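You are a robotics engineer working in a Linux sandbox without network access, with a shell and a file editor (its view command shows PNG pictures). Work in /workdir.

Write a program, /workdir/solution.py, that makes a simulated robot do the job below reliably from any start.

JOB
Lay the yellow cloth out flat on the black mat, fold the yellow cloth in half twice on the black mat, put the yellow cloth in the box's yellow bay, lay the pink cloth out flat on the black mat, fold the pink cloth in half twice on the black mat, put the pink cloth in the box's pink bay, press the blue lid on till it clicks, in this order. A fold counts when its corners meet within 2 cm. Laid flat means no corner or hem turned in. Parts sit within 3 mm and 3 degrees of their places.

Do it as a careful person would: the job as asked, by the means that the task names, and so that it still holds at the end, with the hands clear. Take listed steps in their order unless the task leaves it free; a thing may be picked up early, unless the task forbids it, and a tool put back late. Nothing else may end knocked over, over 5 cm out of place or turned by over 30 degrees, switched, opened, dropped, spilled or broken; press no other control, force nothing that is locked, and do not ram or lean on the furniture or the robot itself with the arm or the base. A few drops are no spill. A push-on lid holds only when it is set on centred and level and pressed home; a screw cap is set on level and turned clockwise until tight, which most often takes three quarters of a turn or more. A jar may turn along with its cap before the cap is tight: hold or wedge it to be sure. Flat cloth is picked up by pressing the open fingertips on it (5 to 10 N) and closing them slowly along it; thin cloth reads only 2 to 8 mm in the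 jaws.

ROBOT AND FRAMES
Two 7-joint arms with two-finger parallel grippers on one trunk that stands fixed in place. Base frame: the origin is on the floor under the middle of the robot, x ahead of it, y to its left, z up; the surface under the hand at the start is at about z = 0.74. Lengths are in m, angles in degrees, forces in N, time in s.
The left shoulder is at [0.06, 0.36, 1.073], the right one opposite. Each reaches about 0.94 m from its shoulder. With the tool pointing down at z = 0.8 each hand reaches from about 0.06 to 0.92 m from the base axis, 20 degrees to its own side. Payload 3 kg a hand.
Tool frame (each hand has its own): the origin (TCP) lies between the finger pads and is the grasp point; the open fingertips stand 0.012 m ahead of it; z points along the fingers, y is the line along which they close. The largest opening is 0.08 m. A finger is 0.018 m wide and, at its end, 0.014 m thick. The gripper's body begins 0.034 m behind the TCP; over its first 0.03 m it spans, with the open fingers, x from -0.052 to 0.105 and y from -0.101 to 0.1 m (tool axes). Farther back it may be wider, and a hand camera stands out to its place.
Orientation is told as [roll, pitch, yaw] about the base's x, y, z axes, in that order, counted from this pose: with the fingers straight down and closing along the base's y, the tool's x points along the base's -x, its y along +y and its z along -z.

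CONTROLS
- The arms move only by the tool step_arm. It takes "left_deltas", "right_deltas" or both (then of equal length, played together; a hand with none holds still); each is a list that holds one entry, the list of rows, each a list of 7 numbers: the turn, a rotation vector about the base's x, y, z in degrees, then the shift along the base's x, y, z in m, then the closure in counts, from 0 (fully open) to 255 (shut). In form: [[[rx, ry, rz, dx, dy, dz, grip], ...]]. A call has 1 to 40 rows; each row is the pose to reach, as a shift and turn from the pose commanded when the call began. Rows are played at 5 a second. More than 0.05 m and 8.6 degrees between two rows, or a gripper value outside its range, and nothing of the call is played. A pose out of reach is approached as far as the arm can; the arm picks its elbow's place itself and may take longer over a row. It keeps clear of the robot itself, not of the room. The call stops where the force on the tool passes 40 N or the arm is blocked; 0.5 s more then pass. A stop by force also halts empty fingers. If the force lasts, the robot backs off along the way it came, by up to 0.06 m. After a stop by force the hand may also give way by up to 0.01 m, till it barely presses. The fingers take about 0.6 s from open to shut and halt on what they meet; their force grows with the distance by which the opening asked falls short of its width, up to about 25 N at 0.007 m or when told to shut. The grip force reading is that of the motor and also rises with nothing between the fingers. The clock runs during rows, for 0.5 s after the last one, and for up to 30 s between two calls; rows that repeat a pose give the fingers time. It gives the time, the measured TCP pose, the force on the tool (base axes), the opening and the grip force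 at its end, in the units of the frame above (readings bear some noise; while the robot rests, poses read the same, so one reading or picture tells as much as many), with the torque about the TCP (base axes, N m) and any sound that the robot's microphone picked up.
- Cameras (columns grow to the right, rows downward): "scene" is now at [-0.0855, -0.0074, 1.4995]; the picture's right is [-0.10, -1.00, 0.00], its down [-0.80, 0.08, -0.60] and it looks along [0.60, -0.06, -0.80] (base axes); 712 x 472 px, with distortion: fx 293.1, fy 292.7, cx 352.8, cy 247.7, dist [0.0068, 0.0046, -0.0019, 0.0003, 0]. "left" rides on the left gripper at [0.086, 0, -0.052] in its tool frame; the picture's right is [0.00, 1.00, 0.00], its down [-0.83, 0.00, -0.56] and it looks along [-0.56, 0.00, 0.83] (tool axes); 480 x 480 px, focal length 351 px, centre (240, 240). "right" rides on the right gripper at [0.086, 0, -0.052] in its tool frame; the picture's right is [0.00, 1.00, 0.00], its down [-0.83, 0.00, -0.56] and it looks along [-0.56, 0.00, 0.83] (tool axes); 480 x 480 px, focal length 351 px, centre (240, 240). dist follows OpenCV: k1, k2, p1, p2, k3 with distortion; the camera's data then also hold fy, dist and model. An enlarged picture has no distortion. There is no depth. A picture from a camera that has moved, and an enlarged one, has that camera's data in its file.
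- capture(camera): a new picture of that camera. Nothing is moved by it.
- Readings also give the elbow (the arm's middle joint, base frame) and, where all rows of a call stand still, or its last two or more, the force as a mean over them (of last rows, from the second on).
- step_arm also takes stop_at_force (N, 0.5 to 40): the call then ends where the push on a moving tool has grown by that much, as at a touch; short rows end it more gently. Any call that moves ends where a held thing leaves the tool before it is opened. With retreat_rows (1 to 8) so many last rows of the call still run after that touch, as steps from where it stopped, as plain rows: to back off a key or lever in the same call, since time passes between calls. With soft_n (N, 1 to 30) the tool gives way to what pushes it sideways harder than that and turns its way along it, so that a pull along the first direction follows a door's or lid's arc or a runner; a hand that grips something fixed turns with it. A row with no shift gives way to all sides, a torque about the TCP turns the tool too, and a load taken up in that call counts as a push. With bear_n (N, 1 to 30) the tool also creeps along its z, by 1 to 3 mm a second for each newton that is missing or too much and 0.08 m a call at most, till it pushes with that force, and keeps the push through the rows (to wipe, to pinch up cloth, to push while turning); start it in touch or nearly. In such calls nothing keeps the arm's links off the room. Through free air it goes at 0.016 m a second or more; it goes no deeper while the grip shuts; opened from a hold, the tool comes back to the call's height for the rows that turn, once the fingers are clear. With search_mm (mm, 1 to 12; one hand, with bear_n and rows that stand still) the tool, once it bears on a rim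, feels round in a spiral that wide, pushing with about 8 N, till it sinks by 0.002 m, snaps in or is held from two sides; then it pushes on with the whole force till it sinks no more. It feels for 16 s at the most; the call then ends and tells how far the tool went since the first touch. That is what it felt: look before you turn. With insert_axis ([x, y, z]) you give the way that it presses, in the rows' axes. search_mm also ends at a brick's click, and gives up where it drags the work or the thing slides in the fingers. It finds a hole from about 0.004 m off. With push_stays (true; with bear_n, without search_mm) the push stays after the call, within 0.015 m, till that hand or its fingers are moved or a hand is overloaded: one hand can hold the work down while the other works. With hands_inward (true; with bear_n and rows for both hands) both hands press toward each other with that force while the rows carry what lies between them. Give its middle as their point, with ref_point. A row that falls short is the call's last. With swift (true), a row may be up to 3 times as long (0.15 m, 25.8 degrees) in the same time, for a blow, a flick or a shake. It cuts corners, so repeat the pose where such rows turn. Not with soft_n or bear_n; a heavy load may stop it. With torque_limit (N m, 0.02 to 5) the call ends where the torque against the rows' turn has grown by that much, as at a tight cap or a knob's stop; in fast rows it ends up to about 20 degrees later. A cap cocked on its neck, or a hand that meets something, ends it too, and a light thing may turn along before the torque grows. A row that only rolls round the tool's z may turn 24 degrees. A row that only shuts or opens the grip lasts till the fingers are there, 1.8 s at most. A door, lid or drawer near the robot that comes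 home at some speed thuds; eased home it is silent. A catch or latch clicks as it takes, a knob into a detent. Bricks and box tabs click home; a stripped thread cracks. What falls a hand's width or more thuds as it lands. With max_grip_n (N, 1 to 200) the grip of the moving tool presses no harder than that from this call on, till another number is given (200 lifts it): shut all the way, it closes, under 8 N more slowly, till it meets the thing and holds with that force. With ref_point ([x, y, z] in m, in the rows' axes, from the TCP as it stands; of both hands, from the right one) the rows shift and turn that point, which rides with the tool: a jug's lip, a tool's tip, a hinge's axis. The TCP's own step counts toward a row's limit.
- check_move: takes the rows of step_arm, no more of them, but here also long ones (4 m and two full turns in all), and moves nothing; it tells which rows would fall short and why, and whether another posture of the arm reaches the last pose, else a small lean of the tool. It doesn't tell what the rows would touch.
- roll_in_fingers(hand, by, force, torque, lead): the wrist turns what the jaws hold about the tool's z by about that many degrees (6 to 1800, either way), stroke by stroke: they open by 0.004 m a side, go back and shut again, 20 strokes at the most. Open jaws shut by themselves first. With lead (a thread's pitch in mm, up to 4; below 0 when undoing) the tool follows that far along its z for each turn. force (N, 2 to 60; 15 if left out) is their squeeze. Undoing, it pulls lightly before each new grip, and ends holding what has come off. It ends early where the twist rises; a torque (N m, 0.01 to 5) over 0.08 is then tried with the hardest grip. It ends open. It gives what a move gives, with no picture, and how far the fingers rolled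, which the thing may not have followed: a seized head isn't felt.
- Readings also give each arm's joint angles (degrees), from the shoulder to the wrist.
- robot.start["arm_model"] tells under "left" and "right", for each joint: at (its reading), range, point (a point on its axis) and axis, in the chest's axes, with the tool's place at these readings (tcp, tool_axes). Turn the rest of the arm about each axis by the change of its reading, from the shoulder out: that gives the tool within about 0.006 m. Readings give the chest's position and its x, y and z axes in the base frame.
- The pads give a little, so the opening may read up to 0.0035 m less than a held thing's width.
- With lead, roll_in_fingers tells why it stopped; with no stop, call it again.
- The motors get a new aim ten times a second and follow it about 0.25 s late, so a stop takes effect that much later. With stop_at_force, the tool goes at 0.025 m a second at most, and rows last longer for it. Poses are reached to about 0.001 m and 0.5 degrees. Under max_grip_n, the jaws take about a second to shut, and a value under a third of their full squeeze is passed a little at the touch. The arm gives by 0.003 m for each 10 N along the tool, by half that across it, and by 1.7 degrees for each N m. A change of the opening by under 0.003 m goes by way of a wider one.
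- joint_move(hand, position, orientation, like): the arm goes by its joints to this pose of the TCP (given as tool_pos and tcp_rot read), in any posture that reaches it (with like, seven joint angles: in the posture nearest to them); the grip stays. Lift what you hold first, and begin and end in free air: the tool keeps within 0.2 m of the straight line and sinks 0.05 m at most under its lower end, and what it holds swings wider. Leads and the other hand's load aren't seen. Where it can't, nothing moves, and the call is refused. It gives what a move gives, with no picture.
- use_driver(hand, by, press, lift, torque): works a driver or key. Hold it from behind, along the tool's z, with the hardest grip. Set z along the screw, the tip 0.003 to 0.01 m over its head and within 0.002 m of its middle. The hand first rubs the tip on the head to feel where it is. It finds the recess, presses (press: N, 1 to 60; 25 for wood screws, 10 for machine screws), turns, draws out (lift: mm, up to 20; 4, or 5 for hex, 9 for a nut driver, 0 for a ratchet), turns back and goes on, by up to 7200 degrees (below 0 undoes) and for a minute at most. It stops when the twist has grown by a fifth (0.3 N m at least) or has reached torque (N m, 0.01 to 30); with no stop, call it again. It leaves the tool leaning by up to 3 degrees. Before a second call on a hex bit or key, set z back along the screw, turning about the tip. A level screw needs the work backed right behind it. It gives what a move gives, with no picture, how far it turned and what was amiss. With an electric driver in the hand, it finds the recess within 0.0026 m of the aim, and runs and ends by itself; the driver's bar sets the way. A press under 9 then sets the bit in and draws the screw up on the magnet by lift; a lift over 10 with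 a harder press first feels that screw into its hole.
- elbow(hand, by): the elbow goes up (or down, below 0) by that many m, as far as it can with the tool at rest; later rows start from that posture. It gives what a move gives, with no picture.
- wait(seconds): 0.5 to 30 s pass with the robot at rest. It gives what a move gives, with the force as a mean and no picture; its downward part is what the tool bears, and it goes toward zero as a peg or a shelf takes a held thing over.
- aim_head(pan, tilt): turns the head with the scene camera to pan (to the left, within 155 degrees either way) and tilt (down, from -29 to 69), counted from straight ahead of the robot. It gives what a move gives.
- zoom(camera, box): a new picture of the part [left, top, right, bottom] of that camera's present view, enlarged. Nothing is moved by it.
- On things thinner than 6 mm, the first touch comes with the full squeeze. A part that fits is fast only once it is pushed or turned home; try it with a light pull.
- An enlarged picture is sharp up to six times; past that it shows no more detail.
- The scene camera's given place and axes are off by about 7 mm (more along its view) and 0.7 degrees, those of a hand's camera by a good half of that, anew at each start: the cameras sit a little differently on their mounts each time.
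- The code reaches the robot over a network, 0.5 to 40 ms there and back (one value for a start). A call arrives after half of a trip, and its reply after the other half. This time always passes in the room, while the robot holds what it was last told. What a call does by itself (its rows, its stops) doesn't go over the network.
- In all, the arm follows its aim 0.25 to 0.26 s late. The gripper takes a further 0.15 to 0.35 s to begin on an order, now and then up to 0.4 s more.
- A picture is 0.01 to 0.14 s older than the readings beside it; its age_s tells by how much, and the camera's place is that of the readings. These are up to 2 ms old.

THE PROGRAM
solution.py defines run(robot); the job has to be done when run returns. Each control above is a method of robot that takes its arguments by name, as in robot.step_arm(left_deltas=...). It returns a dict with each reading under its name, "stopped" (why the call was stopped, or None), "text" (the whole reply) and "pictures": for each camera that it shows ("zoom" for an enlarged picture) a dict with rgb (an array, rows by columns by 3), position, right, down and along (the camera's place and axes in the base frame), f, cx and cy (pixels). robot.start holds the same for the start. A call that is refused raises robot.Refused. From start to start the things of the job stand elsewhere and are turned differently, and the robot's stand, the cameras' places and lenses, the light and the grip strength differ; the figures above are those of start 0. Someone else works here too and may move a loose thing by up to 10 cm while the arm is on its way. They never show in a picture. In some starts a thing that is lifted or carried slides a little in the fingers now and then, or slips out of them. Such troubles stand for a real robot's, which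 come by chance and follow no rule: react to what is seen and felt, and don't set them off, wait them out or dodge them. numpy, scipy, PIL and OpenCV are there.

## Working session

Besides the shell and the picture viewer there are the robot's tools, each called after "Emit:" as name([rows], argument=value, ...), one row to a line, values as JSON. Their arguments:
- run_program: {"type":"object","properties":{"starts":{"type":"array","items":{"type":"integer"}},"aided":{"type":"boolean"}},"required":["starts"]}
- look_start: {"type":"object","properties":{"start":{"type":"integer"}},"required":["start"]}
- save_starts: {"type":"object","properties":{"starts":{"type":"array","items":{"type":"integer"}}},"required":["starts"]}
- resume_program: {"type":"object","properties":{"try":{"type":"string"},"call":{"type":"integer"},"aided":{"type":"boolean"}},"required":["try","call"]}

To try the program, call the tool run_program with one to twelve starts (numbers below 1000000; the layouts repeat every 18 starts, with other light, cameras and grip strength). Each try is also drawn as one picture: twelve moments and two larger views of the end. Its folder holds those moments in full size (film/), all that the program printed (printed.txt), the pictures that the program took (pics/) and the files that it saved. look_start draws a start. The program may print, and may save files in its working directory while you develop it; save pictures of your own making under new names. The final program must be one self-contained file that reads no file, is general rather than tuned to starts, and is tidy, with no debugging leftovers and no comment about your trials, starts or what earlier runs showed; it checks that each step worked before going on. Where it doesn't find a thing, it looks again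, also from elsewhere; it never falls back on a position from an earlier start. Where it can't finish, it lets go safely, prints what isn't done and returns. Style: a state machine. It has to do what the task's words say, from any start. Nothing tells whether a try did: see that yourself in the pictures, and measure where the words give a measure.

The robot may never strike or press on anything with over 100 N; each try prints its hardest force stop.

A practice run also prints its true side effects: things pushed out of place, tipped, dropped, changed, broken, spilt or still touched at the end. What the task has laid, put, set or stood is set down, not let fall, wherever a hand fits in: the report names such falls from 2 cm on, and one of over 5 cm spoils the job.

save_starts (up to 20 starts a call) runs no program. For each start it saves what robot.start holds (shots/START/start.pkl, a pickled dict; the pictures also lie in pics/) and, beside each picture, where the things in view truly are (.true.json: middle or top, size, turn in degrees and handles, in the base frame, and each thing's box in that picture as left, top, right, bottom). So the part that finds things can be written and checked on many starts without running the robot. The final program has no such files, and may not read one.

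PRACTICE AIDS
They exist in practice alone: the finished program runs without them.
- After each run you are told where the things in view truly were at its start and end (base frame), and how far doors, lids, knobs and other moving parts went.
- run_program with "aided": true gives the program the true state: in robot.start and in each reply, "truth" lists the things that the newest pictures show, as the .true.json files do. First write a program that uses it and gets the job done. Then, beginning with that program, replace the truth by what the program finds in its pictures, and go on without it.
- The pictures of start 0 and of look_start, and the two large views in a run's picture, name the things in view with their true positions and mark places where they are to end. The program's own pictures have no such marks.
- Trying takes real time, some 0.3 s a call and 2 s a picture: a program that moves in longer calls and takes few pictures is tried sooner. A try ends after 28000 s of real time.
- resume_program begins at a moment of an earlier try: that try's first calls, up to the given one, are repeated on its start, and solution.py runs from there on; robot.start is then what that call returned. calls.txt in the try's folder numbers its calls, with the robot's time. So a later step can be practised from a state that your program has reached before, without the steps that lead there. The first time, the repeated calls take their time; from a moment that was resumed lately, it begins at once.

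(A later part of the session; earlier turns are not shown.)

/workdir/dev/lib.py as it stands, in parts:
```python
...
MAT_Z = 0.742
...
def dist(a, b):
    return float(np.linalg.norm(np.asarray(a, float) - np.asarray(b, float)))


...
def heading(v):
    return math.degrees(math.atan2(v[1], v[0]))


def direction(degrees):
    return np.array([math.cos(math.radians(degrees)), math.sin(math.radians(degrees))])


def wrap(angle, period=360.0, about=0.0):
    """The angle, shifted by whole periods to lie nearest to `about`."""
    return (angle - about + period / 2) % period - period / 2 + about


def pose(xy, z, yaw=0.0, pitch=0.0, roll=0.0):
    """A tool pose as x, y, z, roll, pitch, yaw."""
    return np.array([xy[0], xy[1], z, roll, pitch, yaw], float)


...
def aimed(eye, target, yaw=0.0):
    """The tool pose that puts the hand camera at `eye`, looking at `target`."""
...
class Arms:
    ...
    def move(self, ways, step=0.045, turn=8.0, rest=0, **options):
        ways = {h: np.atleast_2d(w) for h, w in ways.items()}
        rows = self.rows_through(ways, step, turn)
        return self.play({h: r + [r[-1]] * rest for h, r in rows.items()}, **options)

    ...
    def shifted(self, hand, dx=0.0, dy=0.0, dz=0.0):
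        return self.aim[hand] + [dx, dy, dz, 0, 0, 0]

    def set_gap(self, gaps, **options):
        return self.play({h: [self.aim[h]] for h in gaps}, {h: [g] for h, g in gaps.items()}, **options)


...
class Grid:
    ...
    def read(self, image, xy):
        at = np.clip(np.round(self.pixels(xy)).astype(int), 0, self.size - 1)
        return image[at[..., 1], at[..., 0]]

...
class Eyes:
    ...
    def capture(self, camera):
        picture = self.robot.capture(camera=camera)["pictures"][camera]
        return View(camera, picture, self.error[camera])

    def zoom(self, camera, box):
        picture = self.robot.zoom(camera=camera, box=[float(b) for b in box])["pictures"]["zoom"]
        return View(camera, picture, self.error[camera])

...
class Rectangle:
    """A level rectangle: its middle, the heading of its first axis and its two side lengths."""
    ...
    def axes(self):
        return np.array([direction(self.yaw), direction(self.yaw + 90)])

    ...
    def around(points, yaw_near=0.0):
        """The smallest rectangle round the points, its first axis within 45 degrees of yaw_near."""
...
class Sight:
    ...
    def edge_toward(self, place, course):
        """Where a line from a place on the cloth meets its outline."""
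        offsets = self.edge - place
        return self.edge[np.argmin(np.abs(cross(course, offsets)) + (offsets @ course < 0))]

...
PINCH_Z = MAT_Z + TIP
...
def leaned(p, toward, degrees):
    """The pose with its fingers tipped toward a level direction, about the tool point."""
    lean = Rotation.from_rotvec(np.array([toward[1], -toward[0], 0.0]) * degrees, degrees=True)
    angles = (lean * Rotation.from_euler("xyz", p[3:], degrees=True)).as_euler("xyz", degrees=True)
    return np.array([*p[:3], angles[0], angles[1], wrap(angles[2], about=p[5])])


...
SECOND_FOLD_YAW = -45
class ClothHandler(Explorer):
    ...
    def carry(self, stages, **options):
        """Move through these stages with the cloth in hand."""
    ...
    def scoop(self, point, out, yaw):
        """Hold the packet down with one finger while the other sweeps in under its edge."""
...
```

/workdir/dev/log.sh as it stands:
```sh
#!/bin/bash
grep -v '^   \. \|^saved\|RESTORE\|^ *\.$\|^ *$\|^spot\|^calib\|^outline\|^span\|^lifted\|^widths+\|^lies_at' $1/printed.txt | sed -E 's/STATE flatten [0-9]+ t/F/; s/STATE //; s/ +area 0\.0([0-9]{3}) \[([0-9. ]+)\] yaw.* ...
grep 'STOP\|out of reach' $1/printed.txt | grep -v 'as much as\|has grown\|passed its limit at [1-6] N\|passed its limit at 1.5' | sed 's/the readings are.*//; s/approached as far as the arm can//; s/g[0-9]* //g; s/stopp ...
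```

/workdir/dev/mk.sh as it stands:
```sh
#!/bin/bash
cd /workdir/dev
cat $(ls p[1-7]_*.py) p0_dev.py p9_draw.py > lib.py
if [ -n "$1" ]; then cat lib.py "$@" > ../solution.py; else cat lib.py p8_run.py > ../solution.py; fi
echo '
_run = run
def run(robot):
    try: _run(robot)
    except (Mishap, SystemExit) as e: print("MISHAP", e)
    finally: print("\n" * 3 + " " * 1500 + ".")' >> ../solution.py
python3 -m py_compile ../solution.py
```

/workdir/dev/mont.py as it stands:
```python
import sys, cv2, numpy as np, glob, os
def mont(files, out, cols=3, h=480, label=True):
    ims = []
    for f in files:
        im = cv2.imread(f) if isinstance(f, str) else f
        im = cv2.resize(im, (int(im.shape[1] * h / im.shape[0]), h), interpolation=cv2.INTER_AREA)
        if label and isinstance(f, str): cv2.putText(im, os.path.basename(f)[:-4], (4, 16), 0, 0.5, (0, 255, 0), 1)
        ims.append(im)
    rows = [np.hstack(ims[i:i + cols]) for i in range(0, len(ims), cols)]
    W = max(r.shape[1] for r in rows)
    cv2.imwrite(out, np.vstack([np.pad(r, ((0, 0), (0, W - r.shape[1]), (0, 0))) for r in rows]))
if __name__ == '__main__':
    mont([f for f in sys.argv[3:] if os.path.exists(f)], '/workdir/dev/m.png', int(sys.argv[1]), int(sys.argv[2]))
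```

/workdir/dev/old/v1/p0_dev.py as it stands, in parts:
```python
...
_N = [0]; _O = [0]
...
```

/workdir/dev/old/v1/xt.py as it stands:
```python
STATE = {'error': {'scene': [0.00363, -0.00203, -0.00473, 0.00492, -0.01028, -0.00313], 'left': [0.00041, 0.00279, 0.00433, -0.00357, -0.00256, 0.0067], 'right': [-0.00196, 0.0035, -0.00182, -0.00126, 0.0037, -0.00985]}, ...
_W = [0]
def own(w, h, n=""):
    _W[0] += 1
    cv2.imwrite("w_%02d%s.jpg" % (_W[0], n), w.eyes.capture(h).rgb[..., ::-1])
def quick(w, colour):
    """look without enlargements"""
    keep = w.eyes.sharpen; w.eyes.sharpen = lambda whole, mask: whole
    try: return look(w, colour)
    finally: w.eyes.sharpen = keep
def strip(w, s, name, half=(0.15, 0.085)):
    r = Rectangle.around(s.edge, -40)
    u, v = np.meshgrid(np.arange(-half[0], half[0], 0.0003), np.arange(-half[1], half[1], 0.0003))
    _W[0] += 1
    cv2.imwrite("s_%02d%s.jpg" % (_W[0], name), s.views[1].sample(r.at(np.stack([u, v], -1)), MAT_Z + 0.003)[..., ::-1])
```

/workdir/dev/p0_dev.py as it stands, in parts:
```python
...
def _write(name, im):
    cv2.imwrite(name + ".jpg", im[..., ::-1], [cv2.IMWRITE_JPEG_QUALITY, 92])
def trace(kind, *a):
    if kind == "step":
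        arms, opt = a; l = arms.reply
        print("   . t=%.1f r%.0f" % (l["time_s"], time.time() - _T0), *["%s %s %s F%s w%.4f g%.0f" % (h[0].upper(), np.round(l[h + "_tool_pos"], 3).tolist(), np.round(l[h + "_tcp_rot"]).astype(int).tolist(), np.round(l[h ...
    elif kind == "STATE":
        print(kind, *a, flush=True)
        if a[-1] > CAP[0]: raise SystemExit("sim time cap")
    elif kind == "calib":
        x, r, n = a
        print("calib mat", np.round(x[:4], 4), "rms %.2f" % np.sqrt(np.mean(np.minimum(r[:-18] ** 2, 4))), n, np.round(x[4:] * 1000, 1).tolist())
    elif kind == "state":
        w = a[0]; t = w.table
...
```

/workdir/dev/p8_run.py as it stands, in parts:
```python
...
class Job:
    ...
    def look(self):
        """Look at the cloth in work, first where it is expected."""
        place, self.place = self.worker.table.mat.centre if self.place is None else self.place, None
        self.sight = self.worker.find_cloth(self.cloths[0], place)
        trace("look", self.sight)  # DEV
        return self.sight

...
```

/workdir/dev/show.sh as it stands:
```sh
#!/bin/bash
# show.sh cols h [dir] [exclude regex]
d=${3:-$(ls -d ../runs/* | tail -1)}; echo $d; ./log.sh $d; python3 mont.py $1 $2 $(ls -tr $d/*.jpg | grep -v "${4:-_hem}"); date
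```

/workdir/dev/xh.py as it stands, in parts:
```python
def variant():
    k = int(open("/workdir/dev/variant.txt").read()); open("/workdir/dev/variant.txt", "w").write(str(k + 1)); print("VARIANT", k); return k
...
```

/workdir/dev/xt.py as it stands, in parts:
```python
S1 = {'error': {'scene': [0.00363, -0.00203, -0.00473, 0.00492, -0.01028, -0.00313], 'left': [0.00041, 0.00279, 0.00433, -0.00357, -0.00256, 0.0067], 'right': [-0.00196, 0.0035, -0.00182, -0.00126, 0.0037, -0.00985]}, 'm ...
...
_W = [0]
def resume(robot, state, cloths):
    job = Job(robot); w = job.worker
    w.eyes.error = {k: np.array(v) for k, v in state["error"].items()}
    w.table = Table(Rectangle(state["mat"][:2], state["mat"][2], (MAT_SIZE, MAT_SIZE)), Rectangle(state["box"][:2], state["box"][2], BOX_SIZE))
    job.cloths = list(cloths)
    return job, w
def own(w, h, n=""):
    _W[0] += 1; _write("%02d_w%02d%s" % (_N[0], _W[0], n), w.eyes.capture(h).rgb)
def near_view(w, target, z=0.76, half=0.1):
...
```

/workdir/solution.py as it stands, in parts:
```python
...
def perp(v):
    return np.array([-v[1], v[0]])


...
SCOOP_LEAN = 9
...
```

View /workdir/dev/m.png

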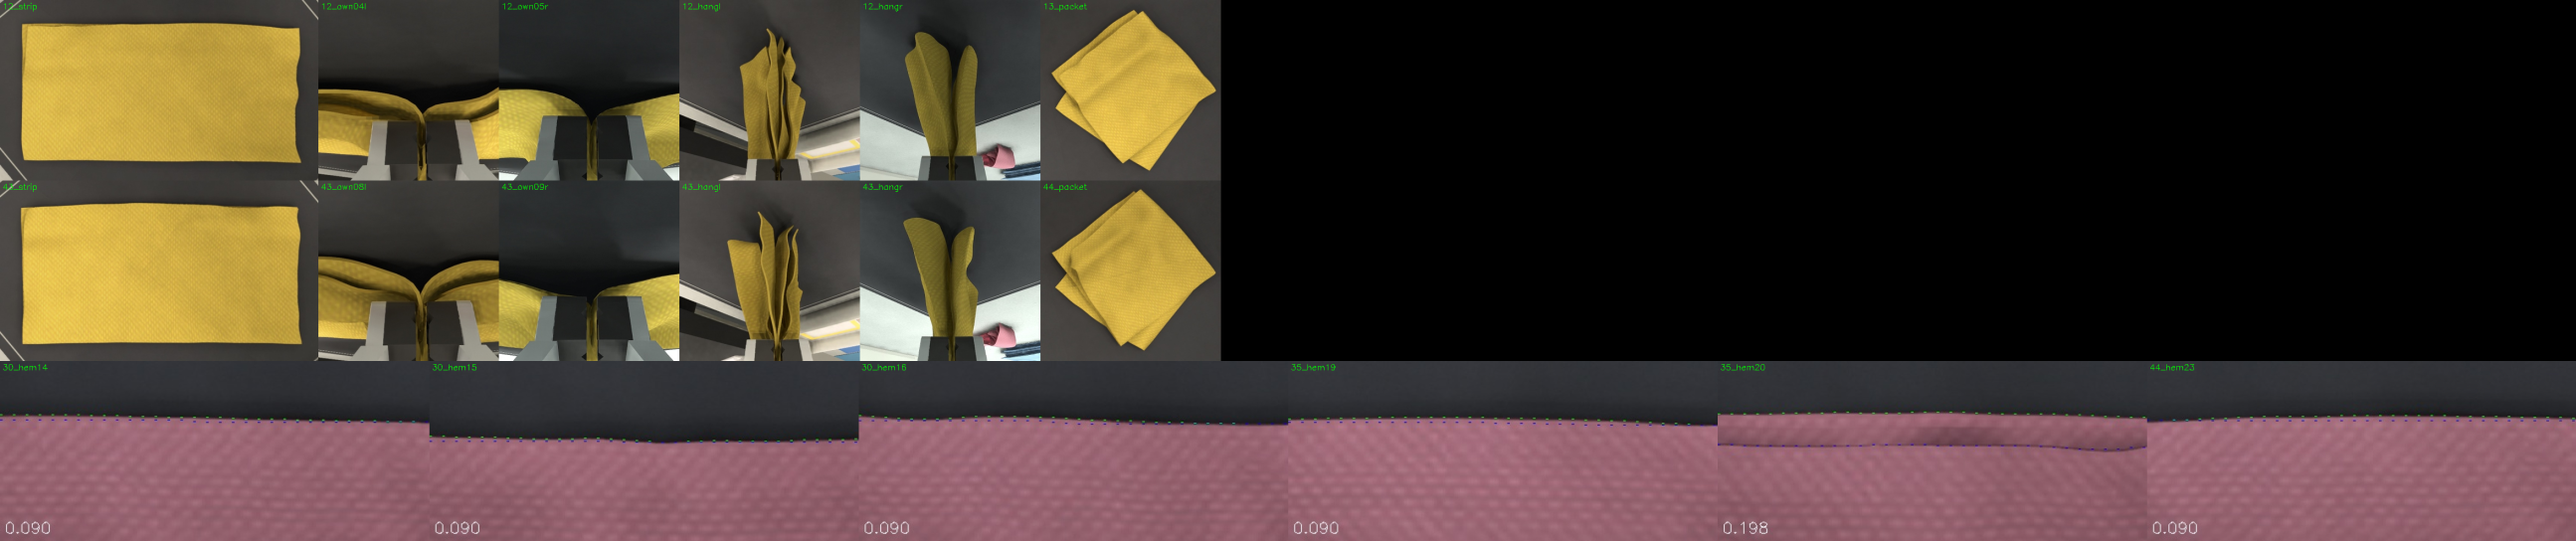

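```bash
cd /workdir/dev; for f in old/e12.py old/e13.py old/e14.py old/e15.py old/e16.py old/e17.py; do echo "== $f"; head -c 700 $f; done; cat old/e26.py | head -40; ls ../runs | tr '\n' ' '
```

```text
== old/e12.py
def scoop1(w, h, edge, out, yaw, reach, clear, roll, push=6, steps=6):
    arms = w.arms; gap = reach + clear
    p = leaned(pose(edge - out * (reach - clear) / 2, PINCH_Z + 0.001, yaw), -out, roll)
    arms.gap[h] = gap
    arms.travel({h: p + [0, 0, 0.06, 0, 0, 0]}, rest=0)
    arms.play({h: [p + [0, 0, dz, 0, 0, 0] for dz in (0.03, 0.016, 0.008)]})
    w.touch_down([h], push)
    print("  moment", mom(w, h, out))
    gaps = np.linspace(gap, 0, steps + 1)[1:]
    rows = [arms.shifted(h, *(-out * (gap - g) / 2)) for g in gaps]
    arms.play({h: rows}, {h: list(gaps)}, bear_n=push)
    if arms.width(h) > 0.008: arms.set_gap({h: 0})
    print("  width", arms.width(h), mom(w, h, out))

def run== old/e13.py
def grab(w, h, p, gap, shift, push=6, steps=6, lift=None, name=""):
    arms = w.arms
    arms.gap[h] = gap
    out = tool_axes(p)[:2, 1] * (np.sign(tool_axes(p)[:2, 1] @ -shift) or 1)
    arms.move({h: p + [0, 0, 0.06, 0, 0, 0]})
    arms.play({h: [p + [0, 0, dz, 0, 0, 0] for dz in (0.03, 0.016, 0.007)]})
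    w.touch_down([h], push)
    print("  moment", mom(w, h, out))
    t = [*p[:2], MAT_Z]
    gaps = np.linspace(gap, 0, steps + 1)[1:]
    rows = [arms.shifted(h, *(shift * (gap - g) / 2)) for g in gaps]
    for part in (slice(0, steps // 2), slice(steps // 2, steps)):
        for _ in range(3):
            ok = arms.play({h: rows[part]}, {h: list(gaps[part])}, bear_n=push)
            if== old/e14.py
def pinch2(w, poses, gap=0.036, push=6, step=0.006):
    arms = w.arms
    for h in poses: arms.gap[h] = gap
    ways = {h: [p + [0, 0, 0.075, 0, 0, 0]] for h, p in poses.items()}
    for h in HANDS:
        if h not in poses: ways[h] = [w.parked(h)]
    arms.travel(ways, rest=0)
    arms.play({h: [p + [0, 0, dz, 0, 0, 0] for dz in (0.045, 0.024, 0.012, 0.005)] for h, p in poses.items()})
    w.touch_down(poses, push)
    print("  moment", [mom(w, h, tool_axes(p)[:2, 1]) for h, p in poses.items()])
    for _ in range(4):
        now = max(arms.width(h) for h in poses)
        gaps = list(np.linspace(now, 0, max(2, round(now / step) + 1))[1:])
        if arms.play({h: [arms.aim[h]] * len(gaps== old/e15.py
def relay2(w, s, a, b, way, psi, gap, side_in, hem_in, push, wide, shut, back=0.0):
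    arms, table = w.arms, w.table
    a, b = sorted((a.xy, b.xy), key=lambda p: -p[1]); u = unit(a - b); phi = wrap(heading(u) - 90); go = way * direction(phi)
    yaws = {h: -SIDE[h] * (psi if way < 0 else 180 - psi) for h in HANDS}
    pinches = {h: pose(c - SIDE[h] * u * side_in - go * hem_in, PINCH_Z, phi + yaws[h]) for h, c in zip(HANDS, (a, b))}
    pinch2(w, pinches, gap, 5, shut)
    span = dist(pinches["left"][:2], pinches["right"][:2]) - 0.004
    way = -way if phi > 200 else way
    up = table.abreast(-0.19 * way, 1.02, span, yaws)
    arms.move({h: [arms.shifted(h, dz=0.1), up[h]] for h in HANDS})== old/e16.py
def lever(w, h):
    y = tool_axes(w.arms.aim[h])[:2, 1]
    f = w.arms.force(h)[2]
    return -float(np.array(w.arms.reply[h + "_moment"])[:2] @ perp(y)) / max(f, 1)

def own(w, h, n):
    _W[0] += 1
    cv2.imwrite("w_%02d%s.jpg" % (_W[0], n), w.eyes.zoom(h, [130, 170, 350, 390]).rgb[..., ::-1])

def ptrial(w, poses, gap, push, mode, pics=True):
    arms = w.arms
    for h in poses: arms.gap[h] = gap
    arms.move({h: [p + [0, 0, dz, 0, 0, 0] for dz in (0.02, 0.01, 0.004)] for h, p in poses.items()})
    w.touch_down(poses, push)
    t0 = arms.reply["time_s"]
    print("TRIAL", gap, push, mode, [(round(lever(w, h) * 1000), round(float(arms.force(h)[2]), 1), round(float(arms.aim[h][2]), 4))== old/e17.py
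def run(robot):
    w = Work(robot); w.restore(STATE); w.wholes = {}; arms = w.arms
    s = w.look("yellow"); r = report(s); cs = corners_of(s, r)
    for shut in (0.0025, 0.0019, 0.0013, 0.0006):
        arms.set_gap({h: 0.04 for h in HANDS}); arms.set_gap({h: shut for h in HANDS}); print("EMPTY", shut); grip(w)
    ends = sorted(midline(s, r, 1), key=lambda p: -p[1])
    poses = facing((ends[0] + ends[1]) / 2, wrap(heading(ends[0] - ends[1]) - 90), dist(*ends) - 0.03, PINCH_Z)
    arms.gap = {h: 0.044 for h in HANDS}
    arms.travel({h: p + [0, 0, 0.05, 0, 0, 0] for h, p in poses.items()})
    for shut, opt in ((0.0025, {}), (0.0019, {}), (0.0013, {}), (0.0006, {}), (0.0013, dict(max_grip_
def run(robot):
    w = Handler(robot); restore(w, STATE); arms = w.arms; h = "right"
    s = look(w, "pink"); strip(w, s, "a")
    spine, hem = middle_ends(s); u = unit(spine - hem); first = True
    for gap, offs in ((0.044, (0, -3, -6, -9, 3, 6, 9)), (0.052, (0, -3, -6, 3, 6)), (0.034, (0, -3, -6, 3, 6))):
        for off in offs:
            pair = Pair({"left": Grip(spine - u * 0.012 + perp(u) * off / 1000), "right": Grip(hem + u * 0.012 + perp(u) * off / 1000)}, lean=15)
            p = pair.pinches()[h]
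            w.set_jaws({h: gap})
            if first: w.go_to({h: above(p, 0.05)}); first = False
            w.set_fingertips({h: p})
            arms.play({h: [arms.aim[h]]}, {h: [0.0]}, bear_n=5, max_grip_n=9)
            print("P", gap, off, arms.width(h))
            _W[0] += 1; cv2.imwrite("w_%02d_%d_%d.jpg" % (_W[0], gap * 1000, off), w.eyes.zoom(h, [170, 260, 310, 400]).rgb[..., ::-1])
            arms.play({h: [arms.aim[h]] * 2}, {h: [gap] * 2}, bear_n=5)
            arms.move({h: arms.shifted(h, dz=0.02)})
    s = look(w, "pink"); strip(w, s, "b")
002_start1 003_start1 004_start1 004_start2 004_start3 004_start4 005_start1 005_start3 006_start2 006_start3 007_start16 007_start3 007_start4 007_start5 008_start16 009_start16 010_start16 010_start3 010_start4 010_start5 011_start5 012_start5 013_start5 014_start5 015_start5 016_start5 017_start5 018_start5 019_start5 020_start5 021_start5 022_start5 023_start0 023_start1 023_start2 023_start3 024_start0 024_start1 025_start1 026_start1 027_start0 027_start1 027_start2 027_start3 028_start1 029_start1 030_start1 031_start1 032_start1 033_start1 034_start1 035_start1 036_start1 037_start1 038_start1 039_start3 039_start4 040_start3 041_start3 042_start0 042_start4 043_start1 044_start1 045_start1 046_start1 047_start1 048_start1 049_start1 050_start1 051_start1 052_start1 053_start1 054_start1 055_start1 056_start1 057_start1 058_start1 059_start1 060_start1 061_start1 062_start1 063_start1 064_start1 065_start1 066_start1 067_start1 068_start1 069_start1 070_start1 071_start1 072_start1 073_start1 074_start4 075_start18 075_start22 076_start1 077_start1 078_start1 079_start1 080_start22 081_start19 081_start25 
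```

```bash
cd /workdir/dev; grep -n 'STOP' ../runs/081_start25/printed.txt | grep '40 N' | head -3 | cut -c1-420; grep -n -B3 -A3 't=1076.3' ../runs/081_start19/printed.txt | cut -c1-420; head -c 600 ../runs/081_start19/calls.txt; ls ../runs/081_start19/pics | head; ls ../runs/081_start25/film; sed -n 1,200p p1_core.py
```

```text
362:   . t=511.3 r1564 L [0.638, 0.179, 0.754] [0, 0, -128] F[0, 0, 1] w0.0034 g21 R [0.474, -0.031, 0.756] [0, 0, 52] F[0, 0, 1] w0.0027 g11 {'bear_n': 5, 'max_grip_n': 9.0} STOP:stopped in row 1 (left hand): the force on the tool passed its limit at 40 N (the readings are from after the stop); the commanded pose is now the mea
433:   . t=617.6 r1853 L [0.634, 0.18, 0.754] [0, 0, -116] F[0, 0, 1] w0.0292 g0 R [0.49, -0.072, 0.756] [0, 0, 63] F[0, 0, 2] w0.0087 g1 {'bear_n': 5, 'max_grip_n': 9.0} STOP:stopped in row 1 (left hand): the force on the tool passed its limit at 40 N (the readings are from after the stop); the commanded pose is now the mea
478:   . t=685.2 r2059 L [0.591, 0.212, 0.754] [0, 0, -127] F[0, 0, 3] w0.0399 g0 R [0.392, -0.037, 0.754] [0, 0, 53] F[-1, 1, 0] w0.0330 g0 {'bear_n': 5, 'max_grip_n': 9.0} STOP:stopped in row 1 (left hand): the force on the tool passed its limit at 40 N (the readings are from after the stop); the commanded pose is now the mea
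792-   flat 41
793-STATE fold_once 5 t 1068
794-   . t=1073.2 r3071 L [0.565, 0.19, 1.031] [-25, 33, 0] F[1, -1, 1] w0.0369 g0 R [0.562, -0.049, 1.031] [25, 33, 0] F[-1, 0, -1] w0.0374 g0 {'max_grip_n': 200} 
795:   . t=1076.3 r3074 L [0.553, 0.19, 0.938] [-14, 18, -42] F[-1, -1, 0] w0.0369 g0 R [0.547, -0.048, 0.912] [11, 14, 52] F[0, 0, 1] w0.0374 g0 {'swift': True}  left hand out of reach, approached as far as the arm can: row 4 (row 4: the arm would meet the other arm; short by 0.024 m and 12.0 degrees)
796-fold_once: a pose was out of reach
797-   . t=1077.1 r3075 L [0.554, 0.19, 0.937] [-14, 18, -42] F[0, 0, 0] w0.0369 g0 R [0.547, -0.048, 0.911] [11, 14, 52] F[0, 0, 0] w0.0374 g0  
798-   . t=1077.8 r3076 L [0.554, 0.19, 0.937] [-14, 18, -42] F[1, -1, 1] w0.0369 g0 R [0.547, -0.048, 0.911] [11, 14, 52] F[1, 0, 0] w0.0374 g0  
1 2.2 s step_arm
2 2.2 s capture
3 2.4 s capture
4 2.4 s zoom
5 4.6 s step_arm
6 4.6 s capture
7 4.7 s capture
8 7.1 s step_arm
9 7.1 s capture
10 7.2 s capture
11 10.0 s step_arm
12 10.0 s capture
13 13.2 s step_arm
14 13.2 s capture
15 15.1 s zoom
16 17.0 s step_arm
17 17.0 s capture
18 18.7 s step_arm
19 18.7 s capture
20 18.8 s zoom
21 18.9 s zoom
22 20.5 s step_arm
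23 20.6 s capture
24 20.7 s zoom
25 20.8 s zoom
26 26.1 s step_arm
27 30.2 s step_arm
28 31.6 s step_arm
29 33.6 s step_arm
30 36.6 s step_arm
31 38.6 s step_arm
32 39.8 s step_arm
33 44.7 s step_arm
34 46.2 s step_arm
35 47.7 000_left.json
000_left.png
000_right.json
000_right.png
000_scene.json
000_scene.png
002_scene.json
002_scene.png
003_scene.json
003_scene.png
00_0s.png
01_33s.png
02_69s.png
03_131s.png
04_213s.png
05_304s.png
06_470s.png
07_613s.png
08_758s.png
09_936s.png
10_1099s.png
11_1308s.png
"""Flatten, fold and box two cloths with a two-armed robot, then press the lid on."""
import collections
import copy
import functools
import itertools
import math

import cv2
import numpy as np
from scipy import ndimage, optimize
from scipy.spatial.transform import Rotation

HANDS = ("left", "right")
SIDE = {"left": 1.0, "right": -1.0}
SHOULDER = {"left": np.array([0.06, 0.36, 1.073]), "right": np.array([0.06, -0.36, 1.073])}
TOOL_DOWN = np.diag([-1.0, 1.0, -1.0])
CAMERA_PLACE = np.array([0.086, 0.0, -0.052])
CAMERA_LEAN = math.atan2(0.56, 0.83)
TIP = 0.012
OPEN = 0.08
TABLE_Z = 0.74
MAT_Z = 0.742
MAT_SIZE = 0.33
CLOTH_SIZE = 0.258
BOX_SIZE = (0.35, 0.176)
RIM_Z = 0.78
FLOOR_Z = 0.744


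# ---------------------------------------------------------------- geometry

def unit(v):
    v = np.asarray(v, float)
    return v / max(np.linalg.norm(v), 1e-12)


def dist(a, b):
    return float(np.linalg.norm(np.asarray(a, float) - np.asarray(b, float)))


def perp(v):
    return np.array([-v[1], v[0]])


def cross(a, b):
    return a[..., 0] * b[..., 1] - a[..., 1] * b[..., 0]


def heading(v):
    return math.degrees(math.atan2(v[1], v[0]))


def direction(degrees):
    return np.array([math.cos(math.radians(degrees)), math.sin(math.radians(degrees))])


def wrap(angle, period=360.0, about=0.0):
    """The angle, shifted by whole periods to lie nearest to `about`."""
    return (angle - about + period / 2) % period - period / 2 + about


def pose(xy, z, yaw=0.0, pitch=0.0, roll=0.0):
    """A tool pose as x, y, z, roll, pitch, yaw."""
    return np.array([xy[0], xy[1], z, roll, pitch, yaw], float)


def tool_axes(p):
    return Rotation.from_euler("xyz", p[3:], degrees=True).as_matrix() @ TOOL_DOWN


def aimed(eye, target, yaw=0.0):
    """The tool pose that puts the hand camera at `eye`, looking at `target`."""
    d = Rotation.from_euler("z", -yaw, degrees=True).apply(unit(np.subtract(target, eye)))
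    roll = math.asin(np.clip(d[1] / math.cos(CAMERA_LEAN), -1, 1))
    pitch = math.atan2(math.tan(CAMERA_LEAN), math.cos(roll)) - math.atan2(d[0], -d[2])
    p = pose(eye, eye[2], yaw, math.degrees(pitch), math.degrees(roll))
    p[:3] -= tool_axes(p) @ CAMERA_PLACE
    return p


def stretch_of_arm(hand, p):
    """Distance from the shoulder to the wrist at a tool pose; the arm is straight at 0.719 m."""
    z = tool_axes(p)[:, 2]
    flange = p[:3] - 0.207 * z
    back = SHOULDER[hand] - flange
    return dist(flange + 0.088 * unit(back - z * (back @ z)), SHOULDER[hand])


# ---------------------------------------------------------------- arms

class Mishap(Exception):
    """A step did not go as planned."""


class Arms:
    """Both arms, driven through absolute tool poses."""

    def __init__(self, robot):
        self.robot = robot
        self.reply = robot.start
        self.aim = {h: np.zeros(6) for h in HANDS}
        self.gap = {}
        self.heard = ""
        for h in HANDS:
            self.aim[h] = self.measured(h)
            self.gap[h] = OPEN if self.width(h) > 0.07 else 0.0

    def measured(self, hand):
        p = np.array([*self.reply[hand + "_tool_pos"], *self.reply[hand + "_tcp_rot"]], float)
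        p[5] = wrap(p[5], about=self.aim[hand][5])
        return p

    def force(self, hand):
        return np.array(self.reply[hand + "_contact_force"], float)

    def width(self, hand):
        return self.reply[hand + "_grip_width"]

    def _deltas(self, hand, poses, gaps):
        start = self.aim[hand]
        undo = tool_axes(start).T
        rows = []
        for p, gap in zip(poses, gaps):
            turn = Rotation.from_matrix(tool_axes(p) @ undo).as_rotvec(degrees=True)
            closure = int(round(255 * (1 - np.clip(gap / OPEN, 0, 1))))
            rows.append([*map(float, turn), *map(float, p[:3] - start[:3]), closure])
        return [rows]

    def play(self, rows, gaps=None, **options):
        """Play equally long lists of poses; False if the robot stopped short."""
        count = len(next(iter(rows.values())))
        gaps = {h: (gaps or {}).get(h, [self.gap[h]] * count) for h in rows}
        first = 0
        while first < count:
            last = first + 1
            while (last < min(count, first + 40)
                   and all(abs(rows[h][last][5] - self.aim[h][5]) < 160 for h in rows)):
                last += 1
            deltas = {h + "_deltas": self._deltas(h, rows[h][first:last], gaps[h][first:last]) for h in rows}
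            self.reply = self.robot.step_arm(**deltas, **options)
            stopped = bool(self.reply["stopped"])
            self.heard += str(self.reply.get("heard") or "")
            trace("step", self, options)  # DEV
            for h in rows:
                self.aim[h] = np.array(rows[h][last - 1], float)
                self.gap[h] = gaps[h][last - 1]
                found = self.measured(h)
                astray = dist(found[:3], self.aim[h][:3]) > 0.012 or np.abs(found - self.aim[h])[3:].max() > 4
                if stopped or astray or "bear_n" in options or "out of reach" in self.reply["text"]:
                    stopped |= astray and "out of reach" in self.reply["text"]
                    self.aim[h] = found
            if stopped:
                return False
            first = last
        return True

    def rows_through(self, ways, step, turn):
        """Rows that lead the hands, in step with each other, through their way points."""
        rows = {h: [] for h in ways}
        at = {h: self.aim[h] for h in ways}
        for goals in zip(*ways.values()):
            goals = dict(zip(ways, goals))
            count = max(max(dist(goals[h][:3], at[h][:3]) / step, dist(goals[h][3:], at[h][3:]) / turn)
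                        for h in ways)
            count = max(1, math.ceil(count))
            for h in ways:
                rows[h] += [at[h] + (goals[h] - at[h]) * (i + 1) / count for i in range(count)]
            at = goals
        return rows

    def move(self, ways, step=0.045, turn=8.0, rest=0, **options):
        ways = {h: np.atleast_2d(w) for h, w in ways.items()}
        rows = self.rows_through(ways, step, turn)
        return self.play({h: r + [r[-1]] * rest for h, r in rows.items()}, **options)

    def go(self, ways, **options):
        """A move that has to reach its end."""
        if not self.move(ways, **options):
            raise Mishap(self.reply["stopped"] or "a pose was out of reach")

    def travel(self, ways, rest=0):
        """A quick move through free air."""
        self.go(ways, step=0.085, turn=16.0, rest=rest, swift=True)

    def shifted(self, hand, dx=0.0, dy=0.0, dz=0.0):
        return self.aim[hand] + [dx, dy, dz, 0, 0, 0]

    def set_gap(self, gaps, **options):
        return self.play({h: [self.aim[h]] for h in gaps}, {h: [g] for h, g in gaps.items()}, **options)


# ---------------------------------------------------------------- cameras

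class View:
    """A picture together with its camera, corrected by the mount's calibrated error."""

    def __init__(self, camera, picture, error):
        self.camera = camera
        self.rgb = np.ascontiguousarray(picture["rgb"], np.uint8)
        self.focal = np.array([picture["f"], picture.get("fy", picture["f"])], float)
```

```bash
cd /workdir/dev; python3 - <<'E'
s=open('p0_dev.py').read()
s=s.replace('''"%s %s %s F%s w%.4f g%.0f" % (''','''"%s %s %s F%s w%.4f g%.0f e%s" % (''').replace('''l[h + "_grip_force"]) for h''','''l[h + "_grip_force"], np.round(l[h + "_elbow"], 2).tolist()) for h''')
open('p0_dev.py','w').write(s)
E
cat > e46.py <<'E'
def watch(w, centre, az=50, d=0.26, elev=28):
    eye = np.array([*(centre + direction(az) * d * math.cos(math.radians(elev))), MAT_Z + d * math.sin(math.radians(elev))])
    return aimed(eye, [*centre, MAT_Z + 0.02], wrap(az + 180, 360, -45))
def snap(w, n=""):
    _W[0] += 1; _write("%02d_w%02d%s" % (_N[0], _W[0], n), w.eyes.capture("left").rgb[110:370])
def rown(w, h="right"):
    _W[0] += 1; _write("%02d_w%02do" % (_N[0], _W[0]), w.eyes.zoom(h, [60, 120, 420, 480]).rgb)
def run(robot):
    job, w = resume(robot, S1, ["pink"]); k = variant(); arms = w.arms
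    s = job.look(); trace("shape", "strip", s)
    r = Rectangle.around(s.edge, SECOND_FOLD_YAW); out = r.axes[0]; fw = -out
    near, far = s.edge_toward(r.centre, out), s.edge_toward(r.centre, -out); mid = (near + far) / 2
    yaw = wrap(heading(out) + 90, 180)
    global parked
    old = parked; parked = lambda h: watch(w, mid) if h == "left" else old(h)
    w.scoop(near, out, yaw); snap(w); rown(w)
    held = arms.aim["right"]; R = dist(near, far) / 2 - 0.034
    top = (0.05, 0.075)[k % 2]
    def at(u, z, lean): return {"right": leaned(pose(mid + fw * u, PINCH_Z + z, yaw), fw, lean)}
    w.carry([at(-R + 0.012, 0.022, 9)], step=0.02); snap(w); rown(w)
    w.carry([at(-R * 0.4, top * 0.9, 0), at(0, top, -10)], step=0.02); snap(w); rown(w)
    w.carry([at(R * 0.6, 0.04, -20), at(R - 0.008, 0.02, -20)], step=0.02); snap(w); rown(w)
    arms.set_gap({"right": 0.014}); snap(w); rown(w)
    arms.move({"right": [arms.shifted("right", *(fw * 0.012), 0.008), arms.shifted("right", *(fw * 0.03), 0.03)]}, step=0.015); snap(w); rown(w)
    arms.move({"right": arms.shifted("right", dz=0.06)}); snap(w)
    parked = old
    s = job.look(); trace("shape", "packet", s)
E
echo 0 > variant.txt; ./mk.sh p8_run.py xt.py xh.py e46.py
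```

```text
(no output)
```

Emit:
resume_program(try="056_start1", call=254)

```text
start 1: the program ran to its end; ended at 320 s after 44 calls; force stops 0; side effects: none; picture: runs/082_start1/film.png
truly, at the start (base frame, m): yellow cloth middle [0.449, 0.402, 0.761]; black mat top [0.545, 0.07, 0.742], turned -90.0 degrees; box's yellow bay top [0.467, -0.205, 0.744], turned -90.0 degrees; pink cloth middle [0.72, 0.404, 0.755]; box's pink bay top [0.642, -0.205, 0.744], turned -90.0 degrees; blue lid middle [0.555, -0.412, 0.757], turned -93.0 degrees; grey wipe box middle [0.555, -0.205, 0.76], turned -90.0 degrees; folded work t-shirt middle [0.575, 0.728, 0.769], turned -89.0 degrees; folded work t-shirt middle [0.571, 0.718, 0.749], turned -91.0 degrees
truly, at the end (base frame, m): yellow cloth middle [0.449, 0.402, 0.761]; black mat top [0.545, 0.07, 0.742], turned -90.0 degrees; box's yellow bay top [0.467, -0.205, 0.744], turned -90.0 degrees; pink cloth middle [0.488, 0.116, 0.747]; box's pink bay top [0.642, -0.205, 0.744], turned -90.0 degrees; blue lid middle [0.555, -0.412, 0.757], turned -93.0 degrees; grey wipe box middle [0.555, -0.205, 0.76], turned -90.0 degrees
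]  
   . t=312.0 r47 L [0.62, 0.174, 0.868] [0, -32, -130] F[0, 0, 0] w0.0795 g0 e[0.29, 0.3, 1.3] R [0.472, 0.13, 0.773] [-20, 0, 50] F[0, 0, 0] w0.0032 g17 e[0.16, -0.1, 1.24]  
   . t=313.2 r52 L [0.62, 0.174, 0.868] [0, -32, -130] F[0, 0, 0] w0.0795 g0 e[0.29, 0.3, 1.3] R [0.472, 0.129, 0.773] [-20, 0, 50] F[-1, 0, 0] w0.0140 g0 e[0.16, -0.1, 1.24]  
   . t=314.3 r57 L [0.62, 0.174, 0.868] [0, -32, -130] F[0, 0, 1] w0.0795 g0 e[0.29, 0.3, 1.3] R [0.449, 0.15, 0.802] [-20, 0, 50] F[0, 0, 0] w0.0140 g0 e[0.14, -0.1, 1.25]  
   . t=315.3 r60 L [0.62, 0.174, 0.868] [0, -32, -130] F[0, 0, 0] w0.0795 g0 e[0.29, 0.3, 1.3] R [0.448, 0.147, 0.862] [-20, 0, 50] F[1, 1, 0] w0.0140 g0 e[0.14, -0.12, 1.29]  
   . t=319.2 r65 L [0.568, 0.187, 1.037] [-24, 33, 0] F[0, -1, -1] w0.0795 g0 e[0.22, 0.29, 1.35] R [0.564, -0.048, 1.035] [25, 33, 0] F[-1, 0, 0] w0.0800 g0 e[0.22, -0.24, 1.33] {'swift': True} 
saved 02_sight real 70
   area 0.0163 [0.1295 0.1311] yaw -38 fill 0.962 at [0.486 0.115]



                                                                                                                                                                                                                                                                                                                                                                                                                                                                                                                                                                                                                                                                                                                                                                                                                                                                                                                                                                                                                                                                                                                                                                                                                                                                                                                                                                                                                                                          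                                                                                                  .
```

```bash
cd /workdir/dev; rm -f m.png; ./show.sh 6 300; tail -30 $(ls -d ../runs/* | tail -1)/printed.txt | cut -c1-260 | grep -v '^ *$' | tail -12
```

```text
../runs/082_start1
VARIANT 0;a319;scooped 3;a163;

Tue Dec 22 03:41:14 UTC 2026
   . t=306.1 r20 L [0.62, 0.174, 0.868] [0, -32, -130] F[0, 0, 0] w0.0795 g0 e[0.29, 0.3, 1.3] R [0.612, 0.016, 0.758] [9, 0, 50] F[0, -1, 2] w0.0169 g1 e[0.3, -0.19, 1.22] {'bear_n': 6, 'max_grip_n': 18} 
   . t=307.3 r23 L [0.62, 0.174, 0.868] [0, -32, -130] F[0, 0, 0] w0.0795 g0 e[0.29, 0.3, 1.3] R [0.61, 0.018, 0.76] [9, 0, 50] F[-2, 3, 4] w0.0030 g25 e[0.29, -0.19, 1.22]  
scooped 0.003
   . t=308.8 r32 L [0.62, 0.174, 0.868] [0, -32, -130] F[0, 0, 0] w0.0795 g0 e[0.29, 0.3, 1.3] R [0.602, 0.024, 0.775] [9, 0, 50] F[0, 0, 0] w0.0033 g17 e[0.29, -0.19, 1.24]  
   . t=310.5 r40 L [0.62, 0.174, 0.868] [0, -32, -130] F[1, 1, 0] w0.0795 g0 e[0.29, 0.3, 1.3] R [0.539, 0.075, 0.802] [-10, 0, 50] F[0, 0, 0] w0.0033 g17 e[0.21, -0.14, 1.27]  
   . t=312.0 r47 L [0.62, 0.174, 0.868] [0, -32, -130] F[0, 0, 0] w0.0795 g0 e[0.29, 0.3, 1.3] R [0.472, 0.13, 0.773] [-20, 0, 50] F[0, 0, 0] w0.0032 g17 e[0.16, -0.1, 1.24]  
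   . t=313.2 r52 L [0.62, 0.174, 0.868] [0, -32, -130] F[0, 0, 0] w0.0795 g0 e[0.29, 0.3, 1.3] R [0.472, 0.129, 0.773] [-20, 0, 50] F[-1, 0, 0] w0.0140 g0 e[0.16, -0.1, 1.24]  
   . t=314.3 r57 L [0.62, 0.174, 0.868] [0, -32, -130] F[0, 0, 1] w0.0795 g0 e[0.29, 0.3, 1.3] R [0.449, 0.15, 0.802] [-20, 0, 50] F[0, 0, 0] w0.0140 g0 e[0.14, -0.1, 1.25]  
   . t=315.3 r60 L [0.62, 0.174, 0.868] [0, -32, -130] F[0, 0, 0] w0.0795 g0 e[0.29, 0.3, 1.3] R [0.448, 0.147, 0.862] [-20, 0, 50] F[1, 1, 0] w0.0140 g0 e[0.14, -0.12, 1.29]  
   . t=319.2 r65 L [0.568, 0.187, 1.037] [-24, 33, 0] F[0, -1, -1] w0.0795 g0 e[0.22, 0.29, 1.35] R [0.564, -0.048, 1.035] [25, 33, 0] F[-1, 0, 0] w0.0800 g0 e[0.22, -0.24, 1.33] {'swift': True} 
saved 02_sight real 70
   area 0.0163 [0.1295 0.1311] yaw -38 fill 0.962 at [0.486 0.115]
```

View /workdir/dev/m.png

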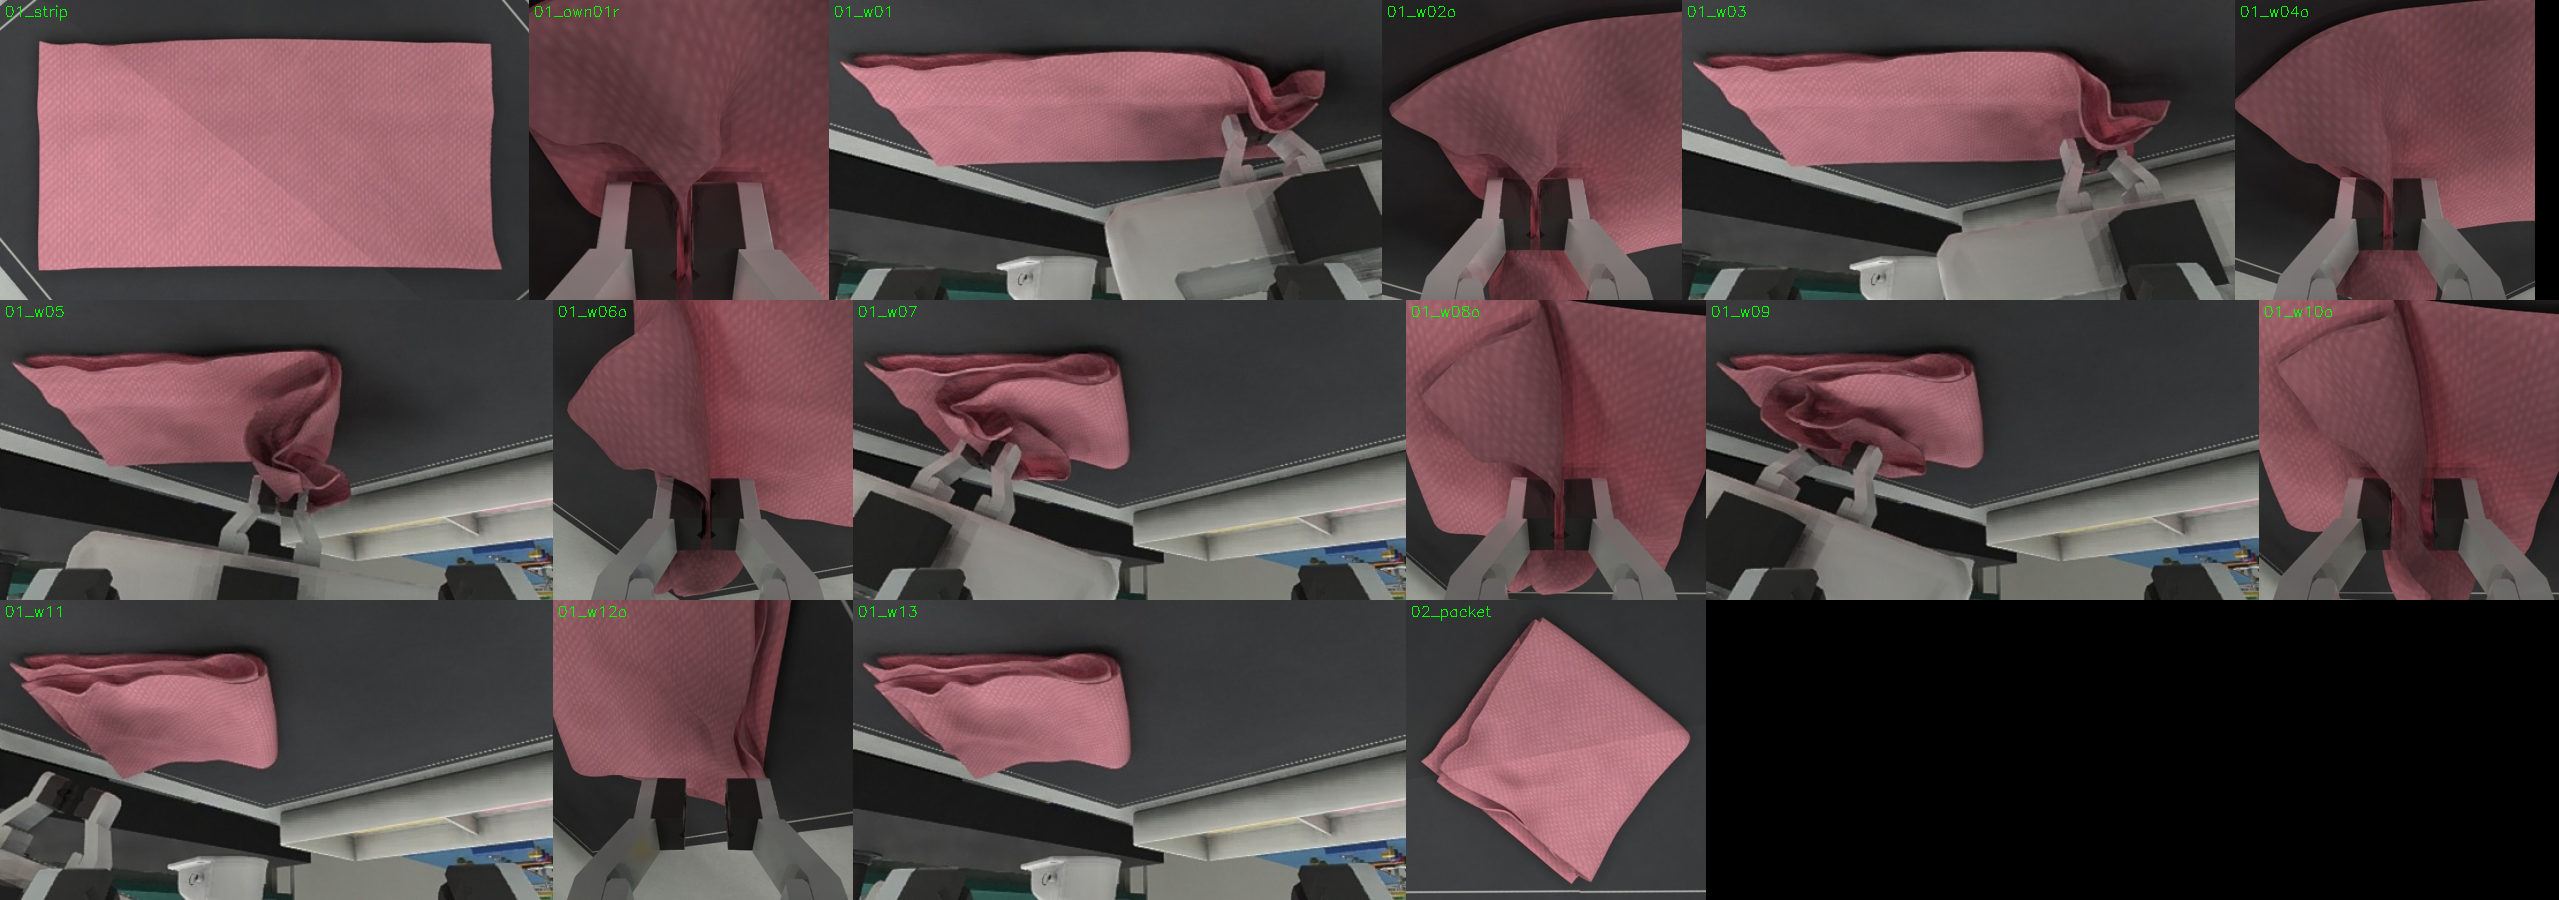

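```bash
cd /workdir/dev; cat > e46.py <<'E'
def watch(w, centre, az=50, d=0.26, elev=28):
    eye = np.array([*(centre + direction(az) * d * math.cos(math.radians(elev))), MAT_Z + d * math.sin(math.radians(elev))])
    return aimed(eye, [*centre, MAT_Z + 0.02], wrap(az + 180, 360, -45))
def snap(w, n="", x=(0, 480)):
    _W[0] += 1; _write("%02d_w%02d%s" % (_N[0], _W[0], n), w.eyes.capture("left").rgb[130:310][::-1, ::-1][:, x[0]:x[1]])
VAR = [dict(reach=0.025), dict(reach=0.030, side=0.008), dict(reach=0.044), dict(reach=0.036, off=0.004, top=0.035), dict(reach=0.036, off=-0.003, side=-0.008, top=0.075)]
def run(robot):
    global parked, SCOOP_REACH, SCOOP_LEAN
    job, w = resume(robot, S1, ["pink"]); k = variant(); arms = w.arms; v = VAR[k]; print(v)
    SCOOP_REACH = v.get("reach", 0.036); SCOOP_LEAN = v.get("lean", 9)
    s = job.look()
    r = Rectangle.around(s.edge, SECOND_FOLD_YAW); out = r.axes[0]; fw = -out
    c = r.centre + perp(out) * v.get("side", 0.0)
    near, far = s.edge_toward(c, out), s.edge_toward(c, -out); mid = (near + far) / 2
    yaw = wrap(heading(out) + 90, 180)
    old = parked; parked = lambda h: watch(w, mid) if h == "left" else old(h)
    w.scoop(near + out * v.get("off", 0.0), out, yaw); snap(w, x=(0, 200))
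    R = dist(near, far) / 2 - SCOOP_REACH + 0.002
    top = v.get("top", 0.05)
    def at(u, z, lean): return {"right": leaned(pose(mid + fw * u, PINCH_Z + z, yaw), fw, lean)}
    w.carry([at(-R + 0.012, 0.022, 9), at(-R * 0.4, top * 0.9, 0), at(0, top, -10), at(R * 0.6, 0.04, -20), at(R - 0.008, 0.02, -20)], step=0.02); snap(w, x=(200, 480))
    arms.set_gap({"right": 0.014})
    arms.move({"right": [arms.shifted("right", *(fw * 0.012), 0.008), arms.shifted("right", *(fw * 0.03), 0.03), arms.shifted("right", *(fw * 0.03), 0.08)]}, step=0.015); snap(w, x=(200, 480))
    parked = old
    s = job.look(); trace("shape", "packet", s)
E
echo 0 > variant.txt; ./mk.sh p8_run.py xt.py xh.py e46.py; sed -i 's/finally: print("\\n" \* 3 + " " \* 1500 + ".")/finally: print("\\n" * 1500 + ".")/' mk.sh; ./mk.sh p8_run.py xt.py xh.py e46.py; tail -3 ../solution.py
```

```text
    try: _run(robot)
    except (Mishap, SystemExit) as e: print("MISHAP", e)
    finally: print("\n" * 1500 + ".")
```

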